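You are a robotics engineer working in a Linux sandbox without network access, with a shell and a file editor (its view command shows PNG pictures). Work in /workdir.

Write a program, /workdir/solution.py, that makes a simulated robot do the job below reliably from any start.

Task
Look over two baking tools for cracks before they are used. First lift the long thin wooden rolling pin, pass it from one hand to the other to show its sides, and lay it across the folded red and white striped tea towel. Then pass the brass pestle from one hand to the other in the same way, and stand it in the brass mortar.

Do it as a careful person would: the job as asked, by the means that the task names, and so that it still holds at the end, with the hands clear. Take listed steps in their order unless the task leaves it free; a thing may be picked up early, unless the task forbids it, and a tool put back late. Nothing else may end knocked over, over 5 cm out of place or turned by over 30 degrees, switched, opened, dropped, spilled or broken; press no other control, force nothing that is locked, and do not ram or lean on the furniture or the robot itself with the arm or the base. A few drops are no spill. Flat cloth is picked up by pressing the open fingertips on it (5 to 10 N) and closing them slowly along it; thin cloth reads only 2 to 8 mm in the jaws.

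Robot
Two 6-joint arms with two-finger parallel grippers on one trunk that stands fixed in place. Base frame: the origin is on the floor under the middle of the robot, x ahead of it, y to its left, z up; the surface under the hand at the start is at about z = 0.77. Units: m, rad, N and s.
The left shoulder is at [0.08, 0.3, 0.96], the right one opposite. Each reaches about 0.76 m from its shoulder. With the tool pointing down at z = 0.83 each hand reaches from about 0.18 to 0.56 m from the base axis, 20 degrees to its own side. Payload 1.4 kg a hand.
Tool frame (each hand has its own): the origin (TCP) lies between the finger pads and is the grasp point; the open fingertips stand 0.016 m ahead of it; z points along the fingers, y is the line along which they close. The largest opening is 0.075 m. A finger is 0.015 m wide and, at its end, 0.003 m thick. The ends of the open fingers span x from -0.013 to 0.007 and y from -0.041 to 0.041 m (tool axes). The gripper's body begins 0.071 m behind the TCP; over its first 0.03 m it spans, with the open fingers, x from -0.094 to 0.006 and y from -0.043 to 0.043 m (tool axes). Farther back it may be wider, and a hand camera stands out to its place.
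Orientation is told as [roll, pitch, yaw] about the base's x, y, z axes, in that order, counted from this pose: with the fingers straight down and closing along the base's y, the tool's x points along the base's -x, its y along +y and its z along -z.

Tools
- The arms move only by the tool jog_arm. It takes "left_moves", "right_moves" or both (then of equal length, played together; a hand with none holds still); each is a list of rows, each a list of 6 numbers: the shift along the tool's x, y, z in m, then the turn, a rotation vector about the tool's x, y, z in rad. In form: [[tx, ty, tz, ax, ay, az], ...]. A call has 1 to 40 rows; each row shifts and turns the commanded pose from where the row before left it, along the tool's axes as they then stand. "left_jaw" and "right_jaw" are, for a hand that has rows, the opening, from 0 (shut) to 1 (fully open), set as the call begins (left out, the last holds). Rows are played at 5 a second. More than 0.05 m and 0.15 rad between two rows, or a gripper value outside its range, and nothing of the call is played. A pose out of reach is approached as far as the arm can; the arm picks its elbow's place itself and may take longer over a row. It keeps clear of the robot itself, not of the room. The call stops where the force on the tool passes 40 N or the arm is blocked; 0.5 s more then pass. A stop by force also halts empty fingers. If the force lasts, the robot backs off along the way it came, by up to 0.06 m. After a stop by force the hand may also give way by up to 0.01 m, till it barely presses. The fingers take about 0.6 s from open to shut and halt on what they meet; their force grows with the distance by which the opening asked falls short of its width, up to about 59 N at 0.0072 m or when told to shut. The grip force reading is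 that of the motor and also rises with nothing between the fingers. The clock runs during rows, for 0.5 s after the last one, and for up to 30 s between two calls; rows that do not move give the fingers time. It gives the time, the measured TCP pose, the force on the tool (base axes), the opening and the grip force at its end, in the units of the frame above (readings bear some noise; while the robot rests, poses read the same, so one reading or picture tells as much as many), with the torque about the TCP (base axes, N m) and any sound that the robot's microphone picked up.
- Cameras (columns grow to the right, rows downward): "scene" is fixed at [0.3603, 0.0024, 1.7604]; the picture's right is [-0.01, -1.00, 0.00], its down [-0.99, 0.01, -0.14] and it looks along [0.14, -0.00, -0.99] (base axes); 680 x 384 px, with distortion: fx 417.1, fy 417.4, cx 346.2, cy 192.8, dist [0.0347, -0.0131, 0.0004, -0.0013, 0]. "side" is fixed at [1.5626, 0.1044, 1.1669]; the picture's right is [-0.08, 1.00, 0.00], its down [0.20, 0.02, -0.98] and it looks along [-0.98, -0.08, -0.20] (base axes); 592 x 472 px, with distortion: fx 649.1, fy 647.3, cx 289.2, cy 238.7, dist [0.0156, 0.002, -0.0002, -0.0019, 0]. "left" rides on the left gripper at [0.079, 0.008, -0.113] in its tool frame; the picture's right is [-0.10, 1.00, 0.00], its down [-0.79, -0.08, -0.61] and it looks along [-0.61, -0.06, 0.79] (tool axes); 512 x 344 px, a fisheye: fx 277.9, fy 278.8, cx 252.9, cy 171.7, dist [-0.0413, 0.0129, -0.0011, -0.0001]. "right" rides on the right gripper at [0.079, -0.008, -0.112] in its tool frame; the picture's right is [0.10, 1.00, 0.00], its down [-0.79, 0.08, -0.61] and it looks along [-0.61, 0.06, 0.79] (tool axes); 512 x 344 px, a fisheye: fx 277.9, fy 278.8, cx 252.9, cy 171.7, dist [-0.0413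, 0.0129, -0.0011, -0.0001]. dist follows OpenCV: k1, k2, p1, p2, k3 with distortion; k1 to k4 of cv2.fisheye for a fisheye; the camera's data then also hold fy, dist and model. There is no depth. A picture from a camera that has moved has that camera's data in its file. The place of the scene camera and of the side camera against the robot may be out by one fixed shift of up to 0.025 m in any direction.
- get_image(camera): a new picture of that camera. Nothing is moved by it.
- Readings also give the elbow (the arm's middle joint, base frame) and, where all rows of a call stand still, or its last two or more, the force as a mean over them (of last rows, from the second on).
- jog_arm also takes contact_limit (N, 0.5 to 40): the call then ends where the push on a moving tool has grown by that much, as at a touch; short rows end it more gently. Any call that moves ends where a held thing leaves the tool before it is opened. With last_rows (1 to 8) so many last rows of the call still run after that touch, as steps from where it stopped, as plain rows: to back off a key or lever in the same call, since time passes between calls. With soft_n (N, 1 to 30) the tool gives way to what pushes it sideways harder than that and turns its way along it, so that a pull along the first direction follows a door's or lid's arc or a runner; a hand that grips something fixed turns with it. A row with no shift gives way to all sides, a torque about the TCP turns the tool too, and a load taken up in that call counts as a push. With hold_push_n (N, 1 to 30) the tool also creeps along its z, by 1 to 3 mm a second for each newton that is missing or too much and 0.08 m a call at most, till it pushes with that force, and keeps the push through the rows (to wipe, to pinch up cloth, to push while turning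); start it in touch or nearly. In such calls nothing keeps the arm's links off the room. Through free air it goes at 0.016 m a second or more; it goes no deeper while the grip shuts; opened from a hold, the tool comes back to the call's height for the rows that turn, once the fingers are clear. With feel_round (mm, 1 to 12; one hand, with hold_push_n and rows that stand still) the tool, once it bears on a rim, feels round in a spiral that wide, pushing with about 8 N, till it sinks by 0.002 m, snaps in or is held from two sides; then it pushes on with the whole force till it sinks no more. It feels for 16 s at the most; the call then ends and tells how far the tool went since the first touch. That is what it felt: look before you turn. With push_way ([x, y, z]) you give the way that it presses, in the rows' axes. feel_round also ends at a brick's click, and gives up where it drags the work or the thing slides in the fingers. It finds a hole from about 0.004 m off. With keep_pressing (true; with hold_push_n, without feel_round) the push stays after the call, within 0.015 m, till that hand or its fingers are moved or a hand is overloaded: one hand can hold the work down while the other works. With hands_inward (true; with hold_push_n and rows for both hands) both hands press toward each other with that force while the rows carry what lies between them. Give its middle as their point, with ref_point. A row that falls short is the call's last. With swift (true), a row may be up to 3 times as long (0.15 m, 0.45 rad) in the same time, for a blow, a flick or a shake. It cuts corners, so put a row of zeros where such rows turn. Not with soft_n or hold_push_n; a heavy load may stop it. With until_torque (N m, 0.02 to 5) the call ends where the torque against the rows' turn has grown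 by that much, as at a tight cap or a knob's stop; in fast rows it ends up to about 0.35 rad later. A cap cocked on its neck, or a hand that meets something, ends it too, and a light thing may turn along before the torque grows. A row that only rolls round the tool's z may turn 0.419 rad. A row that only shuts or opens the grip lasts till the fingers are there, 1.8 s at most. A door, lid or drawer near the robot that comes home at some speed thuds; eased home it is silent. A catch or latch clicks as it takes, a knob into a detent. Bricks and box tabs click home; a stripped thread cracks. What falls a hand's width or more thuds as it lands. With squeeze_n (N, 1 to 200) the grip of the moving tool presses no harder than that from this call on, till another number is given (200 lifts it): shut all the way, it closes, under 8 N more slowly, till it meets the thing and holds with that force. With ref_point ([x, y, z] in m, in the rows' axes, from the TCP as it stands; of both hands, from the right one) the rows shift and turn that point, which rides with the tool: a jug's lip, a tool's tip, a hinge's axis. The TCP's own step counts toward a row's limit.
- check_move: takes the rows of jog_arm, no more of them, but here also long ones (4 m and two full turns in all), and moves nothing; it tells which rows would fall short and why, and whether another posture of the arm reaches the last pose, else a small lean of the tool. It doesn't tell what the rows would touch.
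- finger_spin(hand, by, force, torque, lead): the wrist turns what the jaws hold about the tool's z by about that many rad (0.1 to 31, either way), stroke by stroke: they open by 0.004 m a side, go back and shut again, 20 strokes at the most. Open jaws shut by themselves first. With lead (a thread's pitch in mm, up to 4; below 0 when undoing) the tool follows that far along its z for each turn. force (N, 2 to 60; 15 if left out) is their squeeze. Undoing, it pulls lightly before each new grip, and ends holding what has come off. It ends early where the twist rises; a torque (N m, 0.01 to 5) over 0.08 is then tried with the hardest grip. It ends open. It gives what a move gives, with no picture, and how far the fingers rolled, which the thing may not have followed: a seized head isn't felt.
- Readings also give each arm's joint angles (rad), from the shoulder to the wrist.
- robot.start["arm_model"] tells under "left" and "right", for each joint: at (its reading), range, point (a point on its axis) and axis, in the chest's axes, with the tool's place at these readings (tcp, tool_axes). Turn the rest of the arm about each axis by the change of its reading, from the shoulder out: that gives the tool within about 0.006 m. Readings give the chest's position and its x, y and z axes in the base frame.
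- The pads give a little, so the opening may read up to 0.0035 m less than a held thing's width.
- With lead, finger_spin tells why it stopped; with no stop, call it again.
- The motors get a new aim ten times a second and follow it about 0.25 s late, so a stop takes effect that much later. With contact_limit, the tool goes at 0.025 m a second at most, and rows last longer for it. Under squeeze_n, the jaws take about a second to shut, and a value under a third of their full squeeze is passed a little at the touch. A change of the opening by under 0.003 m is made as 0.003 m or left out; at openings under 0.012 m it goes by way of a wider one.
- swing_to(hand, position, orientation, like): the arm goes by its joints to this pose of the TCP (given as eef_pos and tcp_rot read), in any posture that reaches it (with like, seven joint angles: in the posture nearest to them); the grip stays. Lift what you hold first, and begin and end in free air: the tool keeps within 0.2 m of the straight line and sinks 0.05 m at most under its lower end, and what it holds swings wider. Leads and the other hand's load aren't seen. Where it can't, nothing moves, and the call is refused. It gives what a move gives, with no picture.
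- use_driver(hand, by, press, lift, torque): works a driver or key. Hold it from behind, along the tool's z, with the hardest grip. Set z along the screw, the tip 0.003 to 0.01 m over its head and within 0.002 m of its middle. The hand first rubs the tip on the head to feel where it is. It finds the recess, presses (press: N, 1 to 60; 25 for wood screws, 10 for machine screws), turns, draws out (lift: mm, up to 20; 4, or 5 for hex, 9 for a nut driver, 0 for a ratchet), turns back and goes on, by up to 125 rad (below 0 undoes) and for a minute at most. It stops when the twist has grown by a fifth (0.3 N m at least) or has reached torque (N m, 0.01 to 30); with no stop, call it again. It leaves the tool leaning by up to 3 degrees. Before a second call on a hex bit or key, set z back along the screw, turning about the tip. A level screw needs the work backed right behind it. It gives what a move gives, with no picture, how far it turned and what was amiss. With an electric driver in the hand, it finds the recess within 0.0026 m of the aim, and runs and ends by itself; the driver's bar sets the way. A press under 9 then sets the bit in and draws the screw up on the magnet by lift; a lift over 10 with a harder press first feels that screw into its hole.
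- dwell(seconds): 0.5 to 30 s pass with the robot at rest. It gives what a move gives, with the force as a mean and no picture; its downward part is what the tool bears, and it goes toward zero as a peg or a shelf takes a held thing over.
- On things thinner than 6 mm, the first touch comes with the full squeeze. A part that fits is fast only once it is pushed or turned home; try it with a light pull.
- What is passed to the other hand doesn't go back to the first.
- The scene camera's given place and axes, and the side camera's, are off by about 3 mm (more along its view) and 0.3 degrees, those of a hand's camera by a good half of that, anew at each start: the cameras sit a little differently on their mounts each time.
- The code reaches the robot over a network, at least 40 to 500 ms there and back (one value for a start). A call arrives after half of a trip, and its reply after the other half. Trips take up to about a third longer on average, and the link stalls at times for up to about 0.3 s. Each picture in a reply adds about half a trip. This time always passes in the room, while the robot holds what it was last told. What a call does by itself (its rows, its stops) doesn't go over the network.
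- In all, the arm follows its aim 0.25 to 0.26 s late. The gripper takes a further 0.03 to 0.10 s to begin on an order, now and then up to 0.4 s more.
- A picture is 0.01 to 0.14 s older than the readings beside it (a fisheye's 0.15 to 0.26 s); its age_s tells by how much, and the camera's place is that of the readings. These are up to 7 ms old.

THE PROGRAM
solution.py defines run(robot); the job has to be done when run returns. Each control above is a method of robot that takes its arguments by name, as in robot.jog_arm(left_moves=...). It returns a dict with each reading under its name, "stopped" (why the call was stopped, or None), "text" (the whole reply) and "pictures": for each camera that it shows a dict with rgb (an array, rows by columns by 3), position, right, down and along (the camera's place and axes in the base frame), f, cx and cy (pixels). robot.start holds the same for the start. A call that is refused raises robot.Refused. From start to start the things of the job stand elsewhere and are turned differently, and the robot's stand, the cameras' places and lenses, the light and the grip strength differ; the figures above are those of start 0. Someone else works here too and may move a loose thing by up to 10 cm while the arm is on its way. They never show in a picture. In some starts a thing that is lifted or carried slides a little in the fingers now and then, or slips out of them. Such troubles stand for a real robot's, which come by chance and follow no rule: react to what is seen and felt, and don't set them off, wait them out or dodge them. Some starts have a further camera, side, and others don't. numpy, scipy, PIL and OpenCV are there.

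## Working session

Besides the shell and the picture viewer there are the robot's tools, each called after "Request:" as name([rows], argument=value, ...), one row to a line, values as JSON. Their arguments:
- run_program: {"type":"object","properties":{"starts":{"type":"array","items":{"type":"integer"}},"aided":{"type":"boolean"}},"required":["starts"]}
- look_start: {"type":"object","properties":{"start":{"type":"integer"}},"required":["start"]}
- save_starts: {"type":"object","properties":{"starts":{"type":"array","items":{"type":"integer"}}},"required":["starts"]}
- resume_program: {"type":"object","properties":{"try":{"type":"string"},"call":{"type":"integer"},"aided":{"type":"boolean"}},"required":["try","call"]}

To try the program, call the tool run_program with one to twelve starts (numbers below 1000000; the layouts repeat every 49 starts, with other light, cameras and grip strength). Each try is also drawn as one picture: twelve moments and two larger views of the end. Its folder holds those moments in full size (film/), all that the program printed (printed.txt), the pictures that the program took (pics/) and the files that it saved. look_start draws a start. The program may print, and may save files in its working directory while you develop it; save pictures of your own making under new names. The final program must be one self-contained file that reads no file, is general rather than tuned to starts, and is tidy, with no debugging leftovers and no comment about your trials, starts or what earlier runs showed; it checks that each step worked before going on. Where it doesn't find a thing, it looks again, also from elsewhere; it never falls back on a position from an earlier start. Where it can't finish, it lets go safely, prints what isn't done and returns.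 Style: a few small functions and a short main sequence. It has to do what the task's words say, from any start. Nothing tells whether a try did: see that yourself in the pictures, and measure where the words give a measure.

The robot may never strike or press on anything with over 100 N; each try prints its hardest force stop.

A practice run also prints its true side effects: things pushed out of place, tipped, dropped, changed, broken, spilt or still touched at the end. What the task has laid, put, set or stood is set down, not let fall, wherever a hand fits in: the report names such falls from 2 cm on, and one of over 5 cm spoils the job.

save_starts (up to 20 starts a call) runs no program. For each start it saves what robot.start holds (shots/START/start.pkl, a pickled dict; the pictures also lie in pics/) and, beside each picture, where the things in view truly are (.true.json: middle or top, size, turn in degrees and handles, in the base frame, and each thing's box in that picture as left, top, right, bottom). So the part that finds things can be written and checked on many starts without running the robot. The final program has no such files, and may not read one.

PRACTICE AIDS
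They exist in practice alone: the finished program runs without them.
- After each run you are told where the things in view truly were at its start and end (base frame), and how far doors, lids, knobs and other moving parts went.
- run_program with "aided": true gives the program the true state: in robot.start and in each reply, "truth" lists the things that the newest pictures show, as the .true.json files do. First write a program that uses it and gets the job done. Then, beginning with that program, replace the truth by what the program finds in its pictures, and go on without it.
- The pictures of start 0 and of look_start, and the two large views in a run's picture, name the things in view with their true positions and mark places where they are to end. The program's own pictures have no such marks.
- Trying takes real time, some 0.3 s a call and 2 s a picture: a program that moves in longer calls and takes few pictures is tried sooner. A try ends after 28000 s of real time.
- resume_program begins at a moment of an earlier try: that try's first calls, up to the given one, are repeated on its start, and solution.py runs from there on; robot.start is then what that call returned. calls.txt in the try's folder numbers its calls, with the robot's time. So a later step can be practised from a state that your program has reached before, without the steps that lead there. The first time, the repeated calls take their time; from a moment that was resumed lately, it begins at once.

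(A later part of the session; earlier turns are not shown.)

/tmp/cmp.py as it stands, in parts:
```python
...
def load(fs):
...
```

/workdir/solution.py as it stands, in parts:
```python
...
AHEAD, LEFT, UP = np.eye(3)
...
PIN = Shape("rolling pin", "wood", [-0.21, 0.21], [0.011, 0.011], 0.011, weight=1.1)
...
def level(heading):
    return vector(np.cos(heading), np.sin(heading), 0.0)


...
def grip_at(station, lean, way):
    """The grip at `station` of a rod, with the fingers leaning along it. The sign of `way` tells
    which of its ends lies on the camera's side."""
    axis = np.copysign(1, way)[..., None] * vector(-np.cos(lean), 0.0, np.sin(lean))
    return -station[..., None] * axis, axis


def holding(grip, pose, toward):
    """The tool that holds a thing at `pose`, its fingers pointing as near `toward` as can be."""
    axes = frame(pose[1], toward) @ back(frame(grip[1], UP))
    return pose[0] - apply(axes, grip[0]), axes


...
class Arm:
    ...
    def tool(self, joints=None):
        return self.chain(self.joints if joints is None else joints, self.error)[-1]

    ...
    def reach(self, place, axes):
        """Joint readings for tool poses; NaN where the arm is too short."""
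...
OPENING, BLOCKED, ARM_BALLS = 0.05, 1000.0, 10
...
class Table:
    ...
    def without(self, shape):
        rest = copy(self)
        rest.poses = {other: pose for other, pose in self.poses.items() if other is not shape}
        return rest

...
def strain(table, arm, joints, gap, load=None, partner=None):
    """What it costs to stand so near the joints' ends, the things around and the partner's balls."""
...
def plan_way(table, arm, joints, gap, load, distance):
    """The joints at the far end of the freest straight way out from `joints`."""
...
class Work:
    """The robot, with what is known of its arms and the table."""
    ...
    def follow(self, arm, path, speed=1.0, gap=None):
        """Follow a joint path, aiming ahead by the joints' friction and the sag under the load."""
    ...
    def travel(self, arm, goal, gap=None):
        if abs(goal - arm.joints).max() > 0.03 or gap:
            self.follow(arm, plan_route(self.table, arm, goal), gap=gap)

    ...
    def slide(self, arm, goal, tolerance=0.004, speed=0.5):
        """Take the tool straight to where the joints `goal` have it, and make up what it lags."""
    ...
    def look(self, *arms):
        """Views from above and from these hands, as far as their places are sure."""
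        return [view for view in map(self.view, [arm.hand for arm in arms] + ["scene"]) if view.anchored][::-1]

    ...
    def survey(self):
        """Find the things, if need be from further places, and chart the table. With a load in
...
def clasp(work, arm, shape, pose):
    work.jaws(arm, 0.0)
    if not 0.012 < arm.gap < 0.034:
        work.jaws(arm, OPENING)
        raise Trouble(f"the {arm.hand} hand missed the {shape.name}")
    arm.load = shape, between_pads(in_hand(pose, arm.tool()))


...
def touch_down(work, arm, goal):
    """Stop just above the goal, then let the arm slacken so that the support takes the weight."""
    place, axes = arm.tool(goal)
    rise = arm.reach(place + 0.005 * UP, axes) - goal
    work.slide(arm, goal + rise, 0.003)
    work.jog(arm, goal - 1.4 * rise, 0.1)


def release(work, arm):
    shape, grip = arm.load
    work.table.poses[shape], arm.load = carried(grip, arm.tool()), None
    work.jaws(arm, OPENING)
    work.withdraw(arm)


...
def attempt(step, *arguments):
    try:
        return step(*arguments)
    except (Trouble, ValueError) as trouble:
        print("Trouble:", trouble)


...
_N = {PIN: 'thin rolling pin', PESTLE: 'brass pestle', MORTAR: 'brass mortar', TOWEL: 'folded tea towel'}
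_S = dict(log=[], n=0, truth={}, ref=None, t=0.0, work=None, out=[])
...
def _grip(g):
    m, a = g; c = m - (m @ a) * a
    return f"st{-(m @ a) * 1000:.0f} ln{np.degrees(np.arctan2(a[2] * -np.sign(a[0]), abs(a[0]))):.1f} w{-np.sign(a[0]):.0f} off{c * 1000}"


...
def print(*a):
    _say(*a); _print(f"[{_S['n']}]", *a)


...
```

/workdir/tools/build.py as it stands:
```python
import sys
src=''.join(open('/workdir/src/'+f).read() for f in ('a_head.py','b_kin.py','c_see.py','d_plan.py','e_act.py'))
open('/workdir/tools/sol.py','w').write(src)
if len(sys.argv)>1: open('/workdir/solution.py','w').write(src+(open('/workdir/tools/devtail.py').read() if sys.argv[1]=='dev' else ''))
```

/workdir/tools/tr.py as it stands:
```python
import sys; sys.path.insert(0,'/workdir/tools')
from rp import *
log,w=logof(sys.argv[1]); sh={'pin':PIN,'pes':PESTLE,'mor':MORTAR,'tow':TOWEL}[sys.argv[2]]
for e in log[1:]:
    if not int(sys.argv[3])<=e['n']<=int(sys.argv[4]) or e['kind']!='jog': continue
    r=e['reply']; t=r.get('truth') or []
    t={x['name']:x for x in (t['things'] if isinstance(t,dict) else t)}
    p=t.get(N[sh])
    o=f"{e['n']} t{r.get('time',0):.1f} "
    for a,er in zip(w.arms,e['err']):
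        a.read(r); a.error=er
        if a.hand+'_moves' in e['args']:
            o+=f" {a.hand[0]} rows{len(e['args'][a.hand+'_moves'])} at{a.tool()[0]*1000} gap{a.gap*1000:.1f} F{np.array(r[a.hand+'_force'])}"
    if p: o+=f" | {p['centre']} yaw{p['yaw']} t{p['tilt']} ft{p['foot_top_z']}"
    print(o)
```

```bash
cd /workdir; export OMP_NUM_THREADS=1; for r in runs/01[1-7]*; do grep -h -A3 "clasp" $r/dev.txt | grep "clasp\|slipped" | grep -v "st1[0-9][0-9]" | grep " rol" | sed -E "s/^/${r#runs/} /" | sed -E 's/rol\[[^]]*\]//; s/tilt.*//' | cut -c1-140; done; grep -l "pestle slipped" runs/*/dev.txt; python tools/tr.py 014_start802 pin 12 34 | cut -c1-200; python tools/tr.py 014_start547 pin 12 20 | cut -c1-200;  python tools/tr.py 014_start853 pin 10 20 | cut -c1-200
```

```text
011_start21 [ 13  30.5] clasp left gap21.1 st4 ln17.3 w-1 off[2.3 0.  7.3] h90 s0.1 err[ 0.7  2.3 -0.7] 
011_start34 [ 16  37.6] clasp left gap21.0 st-10 ln24.4 w1 off[ 3.7 -0.   8.1] h38 s-0.1 err[-0.7  0.7 -0.9] 
011_start4 [ 16  36.7] clasp left gap21.0 st1 ln15.4 w-1 off[1.4 0.  5. ] h47 s-0.4 err[ 0.2 -2.5 -0. ] 
011_start6 [ 13  28.6] clasp left gap21.1 st7 ln23.3 w-1 off[ 2.8 -0.   6.5] h122 s0.2 err[-2.3  0.5 -0.5] 
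011_start6 [ 14  32.0] Trouble: the rolling pin slipped out of the left hand
011_start6 [ 28  61.1] clasp left gap21.1 st5 ln18.5 w-1 off[2.7 0.  8. ] h121 s0.1 err[-2.6  1.1 -0.3] 
011_start7 [ 16  40.6] clasp left gap20.9 st-1 ln17.0 w1 off[2.3 0.  7.4] h-0 s0.3 err[-2.4 -0.9 -1.4] 
012_start15 [ 16  36.9] clasp left gap21.1 st-4 ln20.0 w1 off[ 3.  -0.   8.2] h45 s-0.1 err[-0.3  0.8 -1.9] 
012_start15 [ 41  86.2] clasp left gap21.1 st-5 ln17.0 w1 off[ 2.1 -0.   6.9] h-56 s1.4 err[-0.7  4.6 -0.1] 
012_start19 [ 13  31.8] clasp left gap21.1 st-2 ln17.1 w1 off[2.7 0.  8.7] h37 s-0.2 err[-2.8  3.3 -2.1] 
012_start25 [ 13  31.5] clasp left gap20.9 st-1 ln13.1 w-1 off[ 1.6 -0.   6.8] h46 s-0.0 err[-0.2  2.1 -1.7] 
012_start27 [ 16  35.9] clasp left gap21.0 st-3 ln19.1 w1 off[ 2.9 -0.   8.3] h45 s-0.3 err[ 0.2  2.1 -1.9] 
012_start34 [ 14  33.9] clasp left gap21.0 st-6 ln24.9 w1 off[4.  0.  8.7] h39 s-0.2 err[-0.9  0.6 -0.4] 
012_start34 [ 41  92.5] clasp left gap21.0 st-6 ln25.1 w1 off[ 3.3 -0.   7. ] h-92 s-1.7 err[0.1 2.1 2.8] 
012_start6 [ 14  29.9] clasp left gap20.9 st8 ln23.4 w-1 off[2.8 0.  6.4] h122 s0.2 err[-2.1  0.7 -0.4] 
013_start101 [ 16  40.1] clasp right gap21.1 st-2 ln22.1 w1 off[ 4.1  0.  10.2] h45 s-0.1 err[-1.5 -1.4 -1.3] 
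013_start152 [ 14  33.4] clasp left gap21.1 st0 ln12.9 w-1 off[ 2.1 -0.   9. ] h45 s0.0 err[ 1.5  0.9 -1.4] 
013_start203 [ 16  35.7] clasp left gap21.0 st-3 ln17.2 w1 off[2.9 0.  9.5] h-1 s0.1 err[-2.5  5.  -2.3] 
013_start254 [ 13  31.3] clasp left gap21.1 st2 ln12.7 w-1 off[1.9 0.  8.4] h43 s0.2 err[ 3.8 -2.1 -2. ] 
013_start305 [ 13  33.5] clasp left gap21.0 st-2 ln18.2 w1 off[2.3 0.  7.1] h40 s-0.1 err[ 3.3  0.6 -1.7] 
013_start305 [ 47 103.4] clasp left gap21.1 st-6 ln16.6 w1 off[1.7 0.  5.9] h-67 s0.9 err[ 0.3  4.6 -0.5] 
013_start356 [ 16  39.3] clasp right gap21.1 st-2 ln17.4 w1 off[ 3.5  0.  11.3] h123 s0.2 err[ 2.5  2.2 -2.6] 
013_start37 [ 16  35.3] clasp left gap21.1 st-3 ln18.0 w1 off[ 2.9 -0.   8.9] h44 s-0.0 err[-1.9  2.8 -2.4] 
013_start6 [ 15  31.7] clasp left gap21.1 st6 ln23.8 w-1 off[3.8 0.  8.7] h122 s0.2 err[-1.6  0.6 -0.5] 
014_start152 [ 14  35.4] clasp left gap21.1 st-0 ln12.4 w-1 off[1.7 0.  7.8] h45 s0.0 err[2.1 1.  0.9] 
014_start305 [ 13  33.1] clasp left gap21.1 st-3 ln17.0 w1 off[1.8 0.  5.8] h40 s0.0 err[2.  0.3 0. ] 
014_start37 [ 15  35.6] clasp left gap21.1 st-2 ln17.9 w1 off[2.5 0.  7.6] h44 s0.0 err[-1.7  3.3 -0.5] 
014_start492 [ 13  34.9] clasp left gap20.9 st-3 ln17.5 w1 off[2.3 0.  7.4] h45 s0.0 err[ 4.3  3.2 -1. ] 
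014_start547 [ 15  36.6] clasp left gap20.7 st2 ln17.9 w-1 off[2.1 0.  6.6] h50 s0.0 err[-0.6  1.4  0.4] 
014_start547 [ 16  39.2] Trouble: the rolling pin slipped out of the left hand
014_start547 [ 28  68.6] clasp left gap20.7 st4 ln17.9 w-1 off[2.5 0.  7.6] h50 s0.1 err[-1.3  0.2 -0.1] 
014_start547 [ 83 196.6] clasp right gap21.1 st-2 ln18.5 w-1 off[2.2 0.  6.6] h146 s0.0 err[-0.2 -0.2 -0.1] 
014_start598 [ 15  37.2] clasp left gap21.0 st-1 ln12.1 w-1 off[1.4 0.  6.5] h44 s0.0 err[-0.9  1.9 -0.8] 
014_start649 [ 13  36.5] clasp left gap20.9 st-3 ln17.1 w1 off[2.4 0.  7.6] h38 s-0.1 err[-2.4  0.9 -0.1] 
014_start700 [ 16  38.8] clasp left gap21.0 st22 ln34.7 w-1 off[4.6 0.  6.6] h154 s0.2 err[ 2.4  3.  -0. ] 
014_start751 [ 13  34.6] clasp left gap21.1 st3 ln17.9 w-1 off[2.4 0.  7.4] h45 s-0.0 err[-2.8  0.6  0.3] 
014_start802 [ 16  40.3] clasp left gap21.1 st11 ln23.6 w-1 off[2.6 0.  6. ] h136 s0.0 err[-1.1  1.1  0. ] 
014_start802 [ 17  43.2] Trouble: the rolling pin slipped out of the left hand
014_start802 [ 30  78.3] clasp left gap21.1 st10 ln21.6 w-1 off[2.2 0.  5.6] h134 s-0.0 err[-5.6  5.   0.1] 
014_start802 [ 31  81.4] Trouble: the rolling pin slipped out of the left hand
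014_start802 [ 46 119.5] clasp left gap21.1 st8 ln20.3 w-1 off[2.3 0.  6.3] h132 s-0.0 err[-1.1  1.8  0.1] 
014_start853 [ 13  33.5] clasp left gap21.0 st-2 ln17.2 w1 off[2.4 0.  7.6] h39 s-0.0 err[0.3 1.1 0.3] 
014_start853 [ 14  37.0] Trouble: the rolling pin slipped out of the left hand
014_start853 [ 26  67.4] clasp left gap21.0 st-4 ln16.9 w1 off[2.3 0.  7.7] h39 s-0.0 err[0.6 1.7 0.5] 
014_start853 [ 78 193.2] clasp right gap21.0 st1 ln16.9 w-1 off[2.3 0.  7.7] h152 s0.1 err[-0.1  2.8  1.2] 
014_start904 [ 13  33.2] clasp left gap21.0 st-2 ln16.5 w1 off[1.7 0.  5.9] h45 s0.1 err[-4.6  1.6  0.2] 
015_start15 [ 17  40.0] clasp left gap21.1 st-4 ln20.3 w1 off[2.7 0.  7.4] h45 s-0.0 err[-0.3  1.  -0.6] 
015_start547 [ 15  35.4] clasp left gap20.7 st2 ln17.8 w-1 off[1.9 0.  6. ] h50 s0.0 err[-0.7  2.5  0.4] 
015_start853 [ 13  32.6] clasp left gap21.0 st-2 ln17.1 w1 off[2.4 0.  7.6] h39 s-0.1 err[ 1.2  1.9 -0.1] 
016_start1006 [ 13  32.9] clasp left gap21.0 st3 ln17.0 w-1 off[2.3 0.  7.6] h90 s0.0 err[0.3 2.  0.4] 
016_start1057 [ 22  57.0] clasp left gap21.0 st-3 ln17.1 w1 off[2.1 0.  7. ] h46 s0.0 err[-2.3  2.  -0.8] 
016_start1108 [ 15  36.6] clasp left gap20.9 st-4 ln20.7 w1 off[2.6 0.  7. ] h47 s-0.0 err[-0.1 -2.1 -0.1] 
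016_start1159 [ 15  38.4] clasp left gap21.0 st-0 ln16.8 w-1 off[1.9 0.  6.3] h56 s-0.0 err[-0.9 -0.  -0.5] 
016_start1210 [ 22  59.2] clasp left gap21.0 st-10 ln28.2 w1 off[3.5 0.  6.5] h38 s-0.0 err[-6.   5.9 -0.2] 
016_start1261 [ 22  59.6] clasp left gap20.9 st4 ln23.7 w-1 off[3.2 0.  7.3] h135 s-0.0 err[0.6 2.1 0.7] 
016_start1312 [ 22  57.2] clasp left gap21.1 st-1 ln9.9 w-1 off[1.4 0.  7.9] h45 s-0.0 err[-0.2  1.  -0.2] 
016_start955 [ 21  55.0] clasp left gap20.9 st2 ln17.8 w-1 off[2.2 0.  6.7] h50 s0.1 err[-1.9 -0.8  0.1] 
017_start12 [ 13  34.5] clasp left gap20.9 st-4 ln9.0 w-1 off[1.2 0.  7.5] h38 s-0.1 err[-1.8  1.7  0.6] 
017_start18 [ 15  42.8] clasp left gap20.8 st9 ln25.0 w-1 off[3.4 0.  7.2] h136 s-0.1 err[-0.9  1.8  0.1] 
runs/011_start34/dev.txt
runs/013_start305/dev.txt
12 t33.3  l rows9 at[542.3  -9.5 793.3] gap50.0 F[-6.   4.5  0.7] | [0.549, -0.027, 0.781] yaw136.0 t0 ft[0.77, 0.792]
13 t35.0  l rows5 at[544.9 -11.  791. ] gap50.0 F[-2.3  1.4  1.6] | [0.549, -0.027, 0.781] yaw136.0 t0 ft[0.77, 0.792]
14 t36.7  l rows5 at[543.6  -9.9 786.9] gap50.0 F[0.6 0.1 1.5] | [0.549, -0.027, 0.781] yaw136.0 t0 ft[0.77, 0.792]
15 t38.4  l rows5 at[541.1  -8.5 788.3] gap50.0 F[-0.8  0.  -0.2] | [0.549, -0.027, 0.781] yaw136.0 t0 ft[0.77, 0.792]
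16 t40.3  l rows5 at[540.5  -8.9 787.6] gap21.1 F[ 2.5 -0.1  1.1] | [0.548, -0.027, 0.781] yaw136.0 t1 ft[0.77, 0.792]
17 t43.2  l rows13 at[533.6  -2.1 874.5] gap0.0 F[0.5 0.7 0. ] | [0.539, -0.019, 0.781] yaw135.0 t9 ft[0.768, 0.794]
18 t45.3  l rows5 at[533.6  -2.1 875. ] gap50.3 F[ 0.5 -0.1  0.4] | [0.539, -0.019, 0.781] yaw135.0 t9 ft[0.768, 0.794]
19 t49.6  l rows18 at[302.8 409.5 970. ] gap75.0 F[2.5 0.6 1.1] | [0.539, -0.019, 0.781] yaw135.0 t9 ft[0.768, 0.794]
20 t51.4  r rows5 at[ 302.8 -389.   966.9] gap75.0 F[-1.5  0.5 -1.6] | [0.539, -0.019, 0.781] yaw135.0 t9 ft[0.768, 0.794]
24 t64.0  l rows18 at[520.6   6.9 881.8] gap50.0 F[-2.5  2.9 -0.1] | [0.539, -0.019, 0.781] yaw135.0 t9 ft[0.768, 0.794]
27 t72.0  l rows6 at[518.2   9.6 880.3] gap50.0 F[ 5.7 -3.3  1.8] | [0.539, -0.019, 0.781] yaw135.0 t9 ft[0.768, 0.794]
28 t74.5  l rows9 at[533.2  -0.2 794. ] gap50.0 F[ 1.9 -0.4  1.8] | [0.539, -0.019, 0.781] yaw135.0 t9 ft[0.768, 0.794]
29 t76.2  l rows5 at[529.4   1.1 788.2] gap50.0 F[-7.4  4.7  0. ] | [0.539, -0.019, 0.781] yaw135.0 t9 ft[0.768, 0.794]
30 t78.3  l rows5 at[528.5   2.1 787. ] gap21.1 F[-5.5  3.5 -0.3] | [0.539, -0.019, 0.781] yaw135.0 t9 ft[0.768, 0.794]
31 t81.4  l rows14 at[526.8   5.2 865. ] gap0.0 F[-2.8  1.1 -0.6] | [0.531, -0.014, 0.781] yaw133.0 t9 ft[0.768, 0.794]
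32 t83.5  l rows5 at[526.6   5.4 865. ] gap50.0 F[-1.9  1.1 -0.9] | [0.531, -0.014, 0.781] yaw133.0 t9 ft[0.768, 0.794]
33 t87.8  l rows18 at[304.5 409.8 969.4] gap75.0 F[3.2 0.4 0.6] | [0.531, -0.014, 0.781] yaw133.0 t9 ft[0.768, 0.794]
34 t89.5  r rows5 at[ 303.  -390.   967.9] gap75.0 F[-1.6  1.  -1.2] | [0.531, -0.014, 0.781] yaw133.0 t9 ft[0.768, 0.794]
12 t31.6  l rows10 at[400.8  38.7 788.1] gap50.0 F[0.5 0.2 0.8] | [0.409, 0.042, 0.781] yaw50.0 t0 ft[0.77, 0.792]
13 t33.2  l rows5 at[399.3  36.8 786.7] gap50.0 F[-3.1  3.2  1.4] | [0.409, 0.042, 0.781] yaw50.0 t0 ft[0.77, 0.792]
14 t34.8  l rows5 at[401.2  36.  788.3] gap50.0 F[-1.6  0.9  0.3] | [0.409, 0.042, 0.781] yaw50.0 t0 ft[0.77, 0.792]
15 t36.6  l rows5 at[401.4  36.3 788.3] gap20.7 F[ 2.5 -1.1  1.4] | [0.41, 0.042, 0.781] yaw50.0 t1 ft[0.77, 0.792]
16 t39.2  l rows13 at[403.2  37.1 840.5] gap0.0 F[ 0.3 -0.5  0.6] | [0.408, 0.043, 0.781] yaw50.0 t11 ft[0.768, 0.794]
17 t41.1  l rows5 at[403.2  37.1 840.5] gap49.6 F[ 0.5 -0.6 -0.2] | [0.408, 0.043, 0.781] yaw50.0 t11 ft[0.768, 0.794]
18 t45.5  l rows19 at[287.3 397.7 976.4] gap74.7 F[2.6 1.1 0.9] | [0.408, 0.043, 0.781] yaw50.0 t11 ft[0.768, 0.794]
19 t47.1  r rows5 at[ 286.  -404.1  968.3] gap75.1 F[-1.6  0.9 -1.5] | [0.408, 0.043, 0.781] yaw50.0 t11 ft[0.768, 0.794]
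11 t28.9  l rows6 at[459.9  97.9 880.4] gap50.0 F[-4.6  2.7 -0.8] | [0.471, 0.093, 0.781] yaw-141.0 t0 ft[0.77, 0.792]
12 t31.5  l rows10 at[465.8 105.3 789.3] gap50.0 F[-0.4 -1.4  2.3] | [0.471, 0.093, 0.781] yaw-141.0 t0 ft[0.77, 0.792]
13 t33.5  l rows5 at[467.9 104.3 789.3] gap21.0 F[ 3.2 -2.5  2.2] | [0.472, 0.092, 0.781] yaw-141.0 t1 ft[0.77, 0.792]
14 t37.0  l rows14 at[464.1  99.9 883.8] gap0.0 F[ 0.2  0.  -0.3] | [0.472, 0.087, 0.781] yaw-141.0 t5 ft[0.769, 0.793]
15 t39.0  l rows5 at[464.1  99.9 883.8] gap49.8 F[-0.2  0.8 -1.1] | [0.472, 0.087, 0.781] yaw-141.0 t5 ft[0.769, 0.793]
16 t43.8  l rows21 at[293.8 421.3 975.4] gap74.8 F[ 1.8  0.3 -0.3] | [0.472, 0.087, 0.781] yaw-141.0 t5 ft[0.769, 0.793]
17 t45.4  r rows5 at[ 291.3 -382.1  969.9] gap75.0 F[ 2.5 -1.2  0.5] | [0.472, 0.087, 0.781] yaw-141.0 t5 ft[0.769, 0.793]
```

```bash
cd /workdir; export OMP_NUM_THREADS=1; cat > tools/exp_sag.py <<'E'


def _run(robot):
    work = Work(robot)
    for _ in range(4):
        attempt(advance, work)
        if PIN in work.receivers and PIN in work.table.poses: break
    arm = work.arms[1]
    work.survey()
    home = work.table.poses[PIN]
    def true_pose():
        t = _S['truth'][_N[PIN]]; return np.array(t['centre']) + _S['ref'], level(np.radians(t['yaw']))
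    def sag():
        t = _S['truth'][_N[PIN]]; return round(np.degrees(np.arcsin((t['foot_top_z'][1] - t['foot_top_z'][0] - 0.022) / 0.42)))
    station = 0.16
    for way, lean in ((-1, 0), (-1, 8), (-1, 16), (-1, 24), (-1, 32), (1, 8), (1, 16), (1, 26)):
      for depth in (0.005, 0.001, -0.003, -0.007):
        try:
            pose = work.table.poses[PIN] = true_pose(); rest = work.table.without(PIN)
            m, a = grip_at(np.array(station), np.radians(lean), np.array(way)); grip = (m + depth * UP, a)
            opts = [(strain(rest, arm, q[None], OPENING)[0], sgn, q) for sgn in (1, -1) for q in [arm.reach(*holding(grip, (pose[0], sgn * pose[1]), -UP))]]
            c, sgn, goal = min(opts, key=lambda o: o[0])
            if c > BLOCKED:
                print('skip', station, lean, way, depth); continue
            if depth == 0.005:
                work.travel(arm, plan_way(work.table, arm, goal, OPENING, None, 0.08), OPENING)
                work.look(arm)
                goal = arm.reach(*holding(grip, (pose[0], sgn * pose[1]), -UP))
            work.slide(arm, goal, 0.0015)
            clasp(work, arm, PIN, (pose[0], sgn * pose[1]))
            o = [_grip(arm.load[1])]
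            place, axes = arm.tool(goal)
            back_to = arm.reach(*holding(arm.load[1], (home[0], home[1] * np.sign(home[1] @ pose[1]) * sgn), -UP))
            work.slide(arm, arm.reach(place + 0.07 * UP, axes), 0.02); o.append(sag())
            work.follow(arm, np.array([arm.reach(place + z * UP + y * LEFT, axes) for z, y in ((0.07, 0), (0.17, 0.05), (0.07, 0.1), (0.17, 0.05), (0.07, 0))])); o.append(sag())
            print(way, lean, depth, *o)
            work.slide(arm, back_to if np.isfinite(back_to).all() else goal, 0.006); release(work, arm)
        except Trouble as t:
            print('T', t)
            if arm.load: touch_down(work, arm, goal); release(work, arm)
E
python tools/build.py dev; cat tools/exp_sag.py >> solution.py
```

```text
(no output)
```

Request:
run_program(starts=[61,110], aided=true)

```text
start 61: the program ran to its end; ended at 1026 s after 417 calls; force stops 0; side effects: none; picture: runs/018_start61/film.png
truly, at the start (base frame, m): thin rolling pin middle [0.421, 0.071, 0.781], turned -142.0 degrees; folded tea towel middle [0.458, -0.202, 0.778], turned 49.0 degrees; brass pestle middle [0.594, 0.028, 0.784], turned 45.0 degrees; brass mortar middle [0.666, -0.173, 0.808], turned -98.0 degrees; side stand middle [3.909, 1.533, 0.36], turned -45.0 degrees; paste bowl middle [0.46, -0.53, 0.795], turned 45.0 degrees; bean pot middle [0.615, -0.431, 0.8], turned 45.0 degrees; small steel bowl middle [0.714, -0.332, 0.79], turned 45.0 degrees; red pepper middle [0.297, -0.642, 0.789], turned 50.0 degrees; tea spoon middle [0.629, -0.573, 0.772], turned 45.0 degrees; red pepper middle [0.331, -0.676, 0.789], turned 47.0 degrees; garlic clove middle [0.736, -0.111, 0.777], turned 125.0 degrees; red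 pepper middle [0.364, -0.711, 0.789], turned 47.0 degrees; enamel tray middle [0.304, -0.703, 0.78], turned 45.0 degrees; red pepper middle [0.243, -0.696, 0.789], turned 44.0 degrees; garlic clove middle [0.76, -0.086, 0.777], turned 145.0 degrees
truly, at the end (base frame, m): thin rolling pin middle [0.462, -0.198, 0.797], turned 135.0 degrees; folded tea towel middle [0.459, -0.203, 0.778], turned 49.0 degrees; brass pestle middle [0.594, 0.028, 0.784], turned 45.0 degrees; brass mortar middle [0.666, -0.173, 0.808], turned -98.0 degrees; side stand middle [3.909, 1.533, 0.36], turned -45.0 degrees; garlic clove middle [0.736, -0.111, 0.777], turned 125.0 degrees; garlic clove middle [0.76, -0.086, 0.777], turned 145.0 degrees; bean pot middle [0.615, -0.431, 0.8], turned 45.0 degrees; garlic clove middle [0.784, -0.062, 0.777], turned 165.0 degrees; small steel bowl middle [0.714, -0.332, 0.79], turned 45.0 degrees
truly, parts that move: coffee mill crank turns from 0 (shut) to 360 (open) degrees: -0 at the start, -0 to -0 on the way, -0 at the end
[15] Trouble: the rolling pin slipped out of the left hand
[29] Trouble: the rolling pin slipped out of the left hand
[81] -1 0 0.005 st161 ln-0.2 w-1 off[-0.   0.   3.7] 1 1
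[90] -1 0 0.001 st160 ln-0.1 w-1 off[ 0.  0. -0.] 0 1
[99] -1 0 -0.003 st160 ln-0.1 w-1 off[ 0.   0.  -3.1] 0 5
[109] -1 0 -0.007 st161 ln-0.1 w-1 off[ 0.  0. -8.] 1 1
[122] -1 8 0.005 st160 ln8.1 w-1 off[0.6 0.  4.2] 1 6
[132] -1 8 0.001 st160 ln7.7 w-1 off[0.  0.  0.3] 1 1
[142] -1 8 -0.003 st159 ln8.0 w-1 off[-0.6  0.  -4.5] 0 5
[152] -1 8 -0.007 st159 ln7.9 w-1 off[-1.1  0.  -7.7] 1 1
[165] -1 16 0.005 st161 ln15.8 w-1 off[1.  0.  3.4] 0 8
[175] -1 16 0.001 st160 ln15.8 w-1 off[0.  0.  0.1] 1 1
[183] -1 16 -0.003 st158 ln16.2 w-1 off[-1.2  0.  -4.2] 1 15
[193] -1 16 -0.007 st158 ln15.7 w-1 off[-2.  0. -7.] 1 1
[206] -1 24 0.005 st162 ln23.9 w-1 off[1.2 0.  2.8] 0 1
[216] -1 24 0.001 st162 ln23.9 w-1 off[-0.6  0.  -1.3] 15 14
[227] -1 24 -0.003 st159 ln23.9 w-1 off[-1.9  0.  -4.4] 10 15
[237] -1 24 -0.007 st158 ln24.1 w-1 off[-3.1  0.  -6.9] 1 2
[250] -1 32 0.005 st162 ln32.3 w-1 off[1.1 0.  1.7] 14 14
[260] -1 32 0.001 st162 ln31.8 w-1 off[0.7 0.  1.1] 14 14
[271] -1 32 -0.003 st158 ln31.9 w-1 off[-1.6  0.  -2.6] 14 15
[281] -1 32 -0.007 st157 ln32.1 w-1 off[-4.   0.  -6.3] 15 15
[295] 1 8 0.005 st161 ln8.0 w1 off[0.4 0.  2.9] 1 2
[305] 1 8 0.001 st161 ln8.2 w1 off[-0.2  0.  -1.5] 1 2
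[315] 1 8 -0.003 st161 ln7.6 w1 off[-0.7  0.  -5.3] 1 2
[325] 1 8 -0.007 st161 ln7.8 w1 off[-1.1  0.  -7.8] 1 1
[338] 1 16 0.005 st160 ln16.3 w1 off[0.8 0.  2.6] 1 2
[348] 1 16 0.001 st161 ln16.1 w1 off[-0.1  0.  -0.5] 8 13
[360] 1 16 -0.003 st163 ln16.1 w1 off[-0.7  0.  -2.4] 1 2
[370] 1 16 -0.007 st164 ln15.9 w1 off[-2.   0.  -7.1] 1 10
[384] 1 26 0.005 st158 ln26.0 w1 off[0.7 0.  1.4] 9 11
[394] 1 26 0.001 st160 ln26.2 w1 off[-1.7  0.  -3.4] 1 3
[404] 1 26 -0.003 st162 ln26.1 w1 off[-1.4  0.  -2.8] 1 3
[414] 1 26 -0.007 st164 ln25.6 w1 off[-3.1  0.  -6.4] 7 9
calls 417 time 1026.1 cpu 79

start 110: the program ran to its end; ended at 912 s after 386 calls; force stops 0; side effects: none; picture: runs/018_start110/film.png
truly, at the start (base frame, m): thin rolling pin middle [0.421, 0.071, 0.781], turned -142.0 degrees; folded tea towel middle [0.458, -0.202, 0.778], turned 49.0 degrees; brass pestle middle [0.594, 0.028, 0.784], turned 45.0 degrees; brass mortar middle [0.666, -0.173, 0.808], turned -98.0 degrees; side stand middle [3.909, 1.533, 0.36], turned -45.0 degrees; paste bowl middle [0.46, -0.53, 0.795], turned 45.0 degrees; bean pot middle [0.615, -0.431, 0.8], turned 45.0 degrees; small steel bowl middle [0.714, -0.332, 0.79], turned 45.0 degrees; red pepper middle [0.297, -0.642, 0.789], turned 50.0 degrees; tea spoon middle [0.629, -0.573, 0.772], turned 45.0 degrees; sponge middle [0.163, -0.587, 0.786]; red pepper middle [0.331, -0.676, 0.789], turned 47.0 degrees; garlic clove middle [0.736, -0.111, 0.777], turned 125.0 degrees; red pepper middle [0.364, -0.711, 0.789], turned 47.0 degrees; enamel tray middle [0.304, -0.703, 0.78], turned 45.0 degrees; garlic clove middle [0.76, -0.086, 0.777], turned 145.0 degrees
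truly, at the end (base frame, m): thin rolling pin middle [0.455, -0.198, 0.797], turned 135.0 degrees; folded tea towel middle [0.459, -0.203, 0.778], turned 49.0 degrees; brass pestle middle [0.594, 0.028, 0.784], turned 45.0 degrees; brass mortar middle [0.666, -0.173, 0.808], turned -98.0 degrees; side stand middle [3.909, 1.533, 0.36], turned -45.0 degrees; garlic clove middle [0.736, -0.111, 0.777], turned 125.0 degrees; garlic clove middle [0.76, -0.086, 0.777], turned 145.0 degrees; bean pot middle [0.615, -0.431, 0.8], turned 45.0 degrees
truly, parts that move: coffee mill crank turns from 0 (shut) to 360 (open) degrees: -0 at the start, -0 to -0 on the way, -0 at the end
[55] -1 0 0.005 st161 ln-0.2 w-1 off[-0.   0.   4.3] 1 1
[65] -1 0 0.001 st159 ln0.1 w-1 off[-0.   0.  -0.2] 1 1
[74] -1 0 -0.003 st160 ln-0.1 w-1 off[ 0.   0.  -4.1] 1 1
[84] -1 0 -0.007 st159 ln0.1 w-1 off[-0.   0.  -6.6] 1 1
[97] -1 8 0.005 st161 ln7.9 w-1 off[0.7 0.  4.9] 1 1
[106] -1 8 0.001 st160 ln8.0 w-1 off[0.1 0.  0.5] 1 1
[116] -1 8 -0.003 st159 ln8.0 w-1 off[-0.4  0.  -3. ] 1 1
[126] -1 8 -0.007 st158 ln8.1 w-1 off[-1.1  0.  -7.6] 1 1
[139] -1 16 0.005 st161 ln15.9 w-1 off[1.5 0.  5.3] 1 1
[149] -1 16 0.001 st161 ln15.7 w-1 off[0.1 0.  0.4] 1 1
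[159] -1 16 -0.003 st159 ln15.9 w-1 off[-1.   0.  -3.6] 0 1
[169] -1 16 -0.007 st158 ln15.9 w-1 off[-2.1  0.  -7.4] 1 1
[182] -1 24 0.005 st163 ln24.2 w-1 off[1.9 0.  4.3] 1 1
[192] -1 24 0.001 st160 ln23.9 w-1 off[-0.3  0.  -0.6] 14 14
[202] -1 24 -0.003 st159 ln23.9 w-1 off[-1.4  0.  -3.1] 14 14
[212] -1 24 -0.007 st157 ln23.7 w-1 off[-2.7  0.  -6.1] 1 1
[225] -1 32 0.005 st163 ln32.0 w-1 off[2.1 0.  3.4] 1 1
[235] -1 32 0.001 st161 ln31.8 w-1 off[-0.6  0.  -0.9] 14 14
[245] -1 32 -0.003 st158 ln32.0 w-1 off[-0.8  0.  -1.3] 14 14
[255] -1 32 -0.007 st157 ln32.0 w-1 off[-3.6  0.  -5.8] 1 1
[268] 1 8 0.005 st159 ln7.8 w1 off[0.4 0.  3.2] 1 1
[278] 1 8 0.001 st160 ln8.0 w1 off[0.  0.  0.1] 1 1
[288] 1 8 -0.003 st161 ln8.0 w1 off[-0.5  0.  -3.7] 1 1
[298] 1 8 -0.007 st162 ln8.0 w1 off[-1.1  0.  -7.9] 1 1
[310] 1 16 0.005 st159 ln15.8 w1 off[1.1 0.  3.7] 1 1
[320] 1 16 0.001 st160 ln16.1 w1 off[-0.1  0.  -0.3] 1 1
[330] 1 16 -0.003 st161 ln16.1 w1 off[-1.1  0.  -3.9] 1 1
[340] 1 16 -0.007 st166 ln16.0 w1 off[-2.2  0.  -7.7] 1 1
[353] 1 26 0.005 st158 ln26.1 w1 off[1.6 0.  3.2] 1 1
[363] 1 26 0.001 st161 ln26.2 w1 off[-0.5  0.  -1.1] 7 8
[373] 1 26 -0.003 st161 ln26.1 w1 off[-1.6  0.  -3.4] 7 8
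[383] 1 26 -0.007 st164 ln26.1 w1 off[-3.2  0.  -6.5] 4 7
calls 386 time 911.7 cpu 55
```

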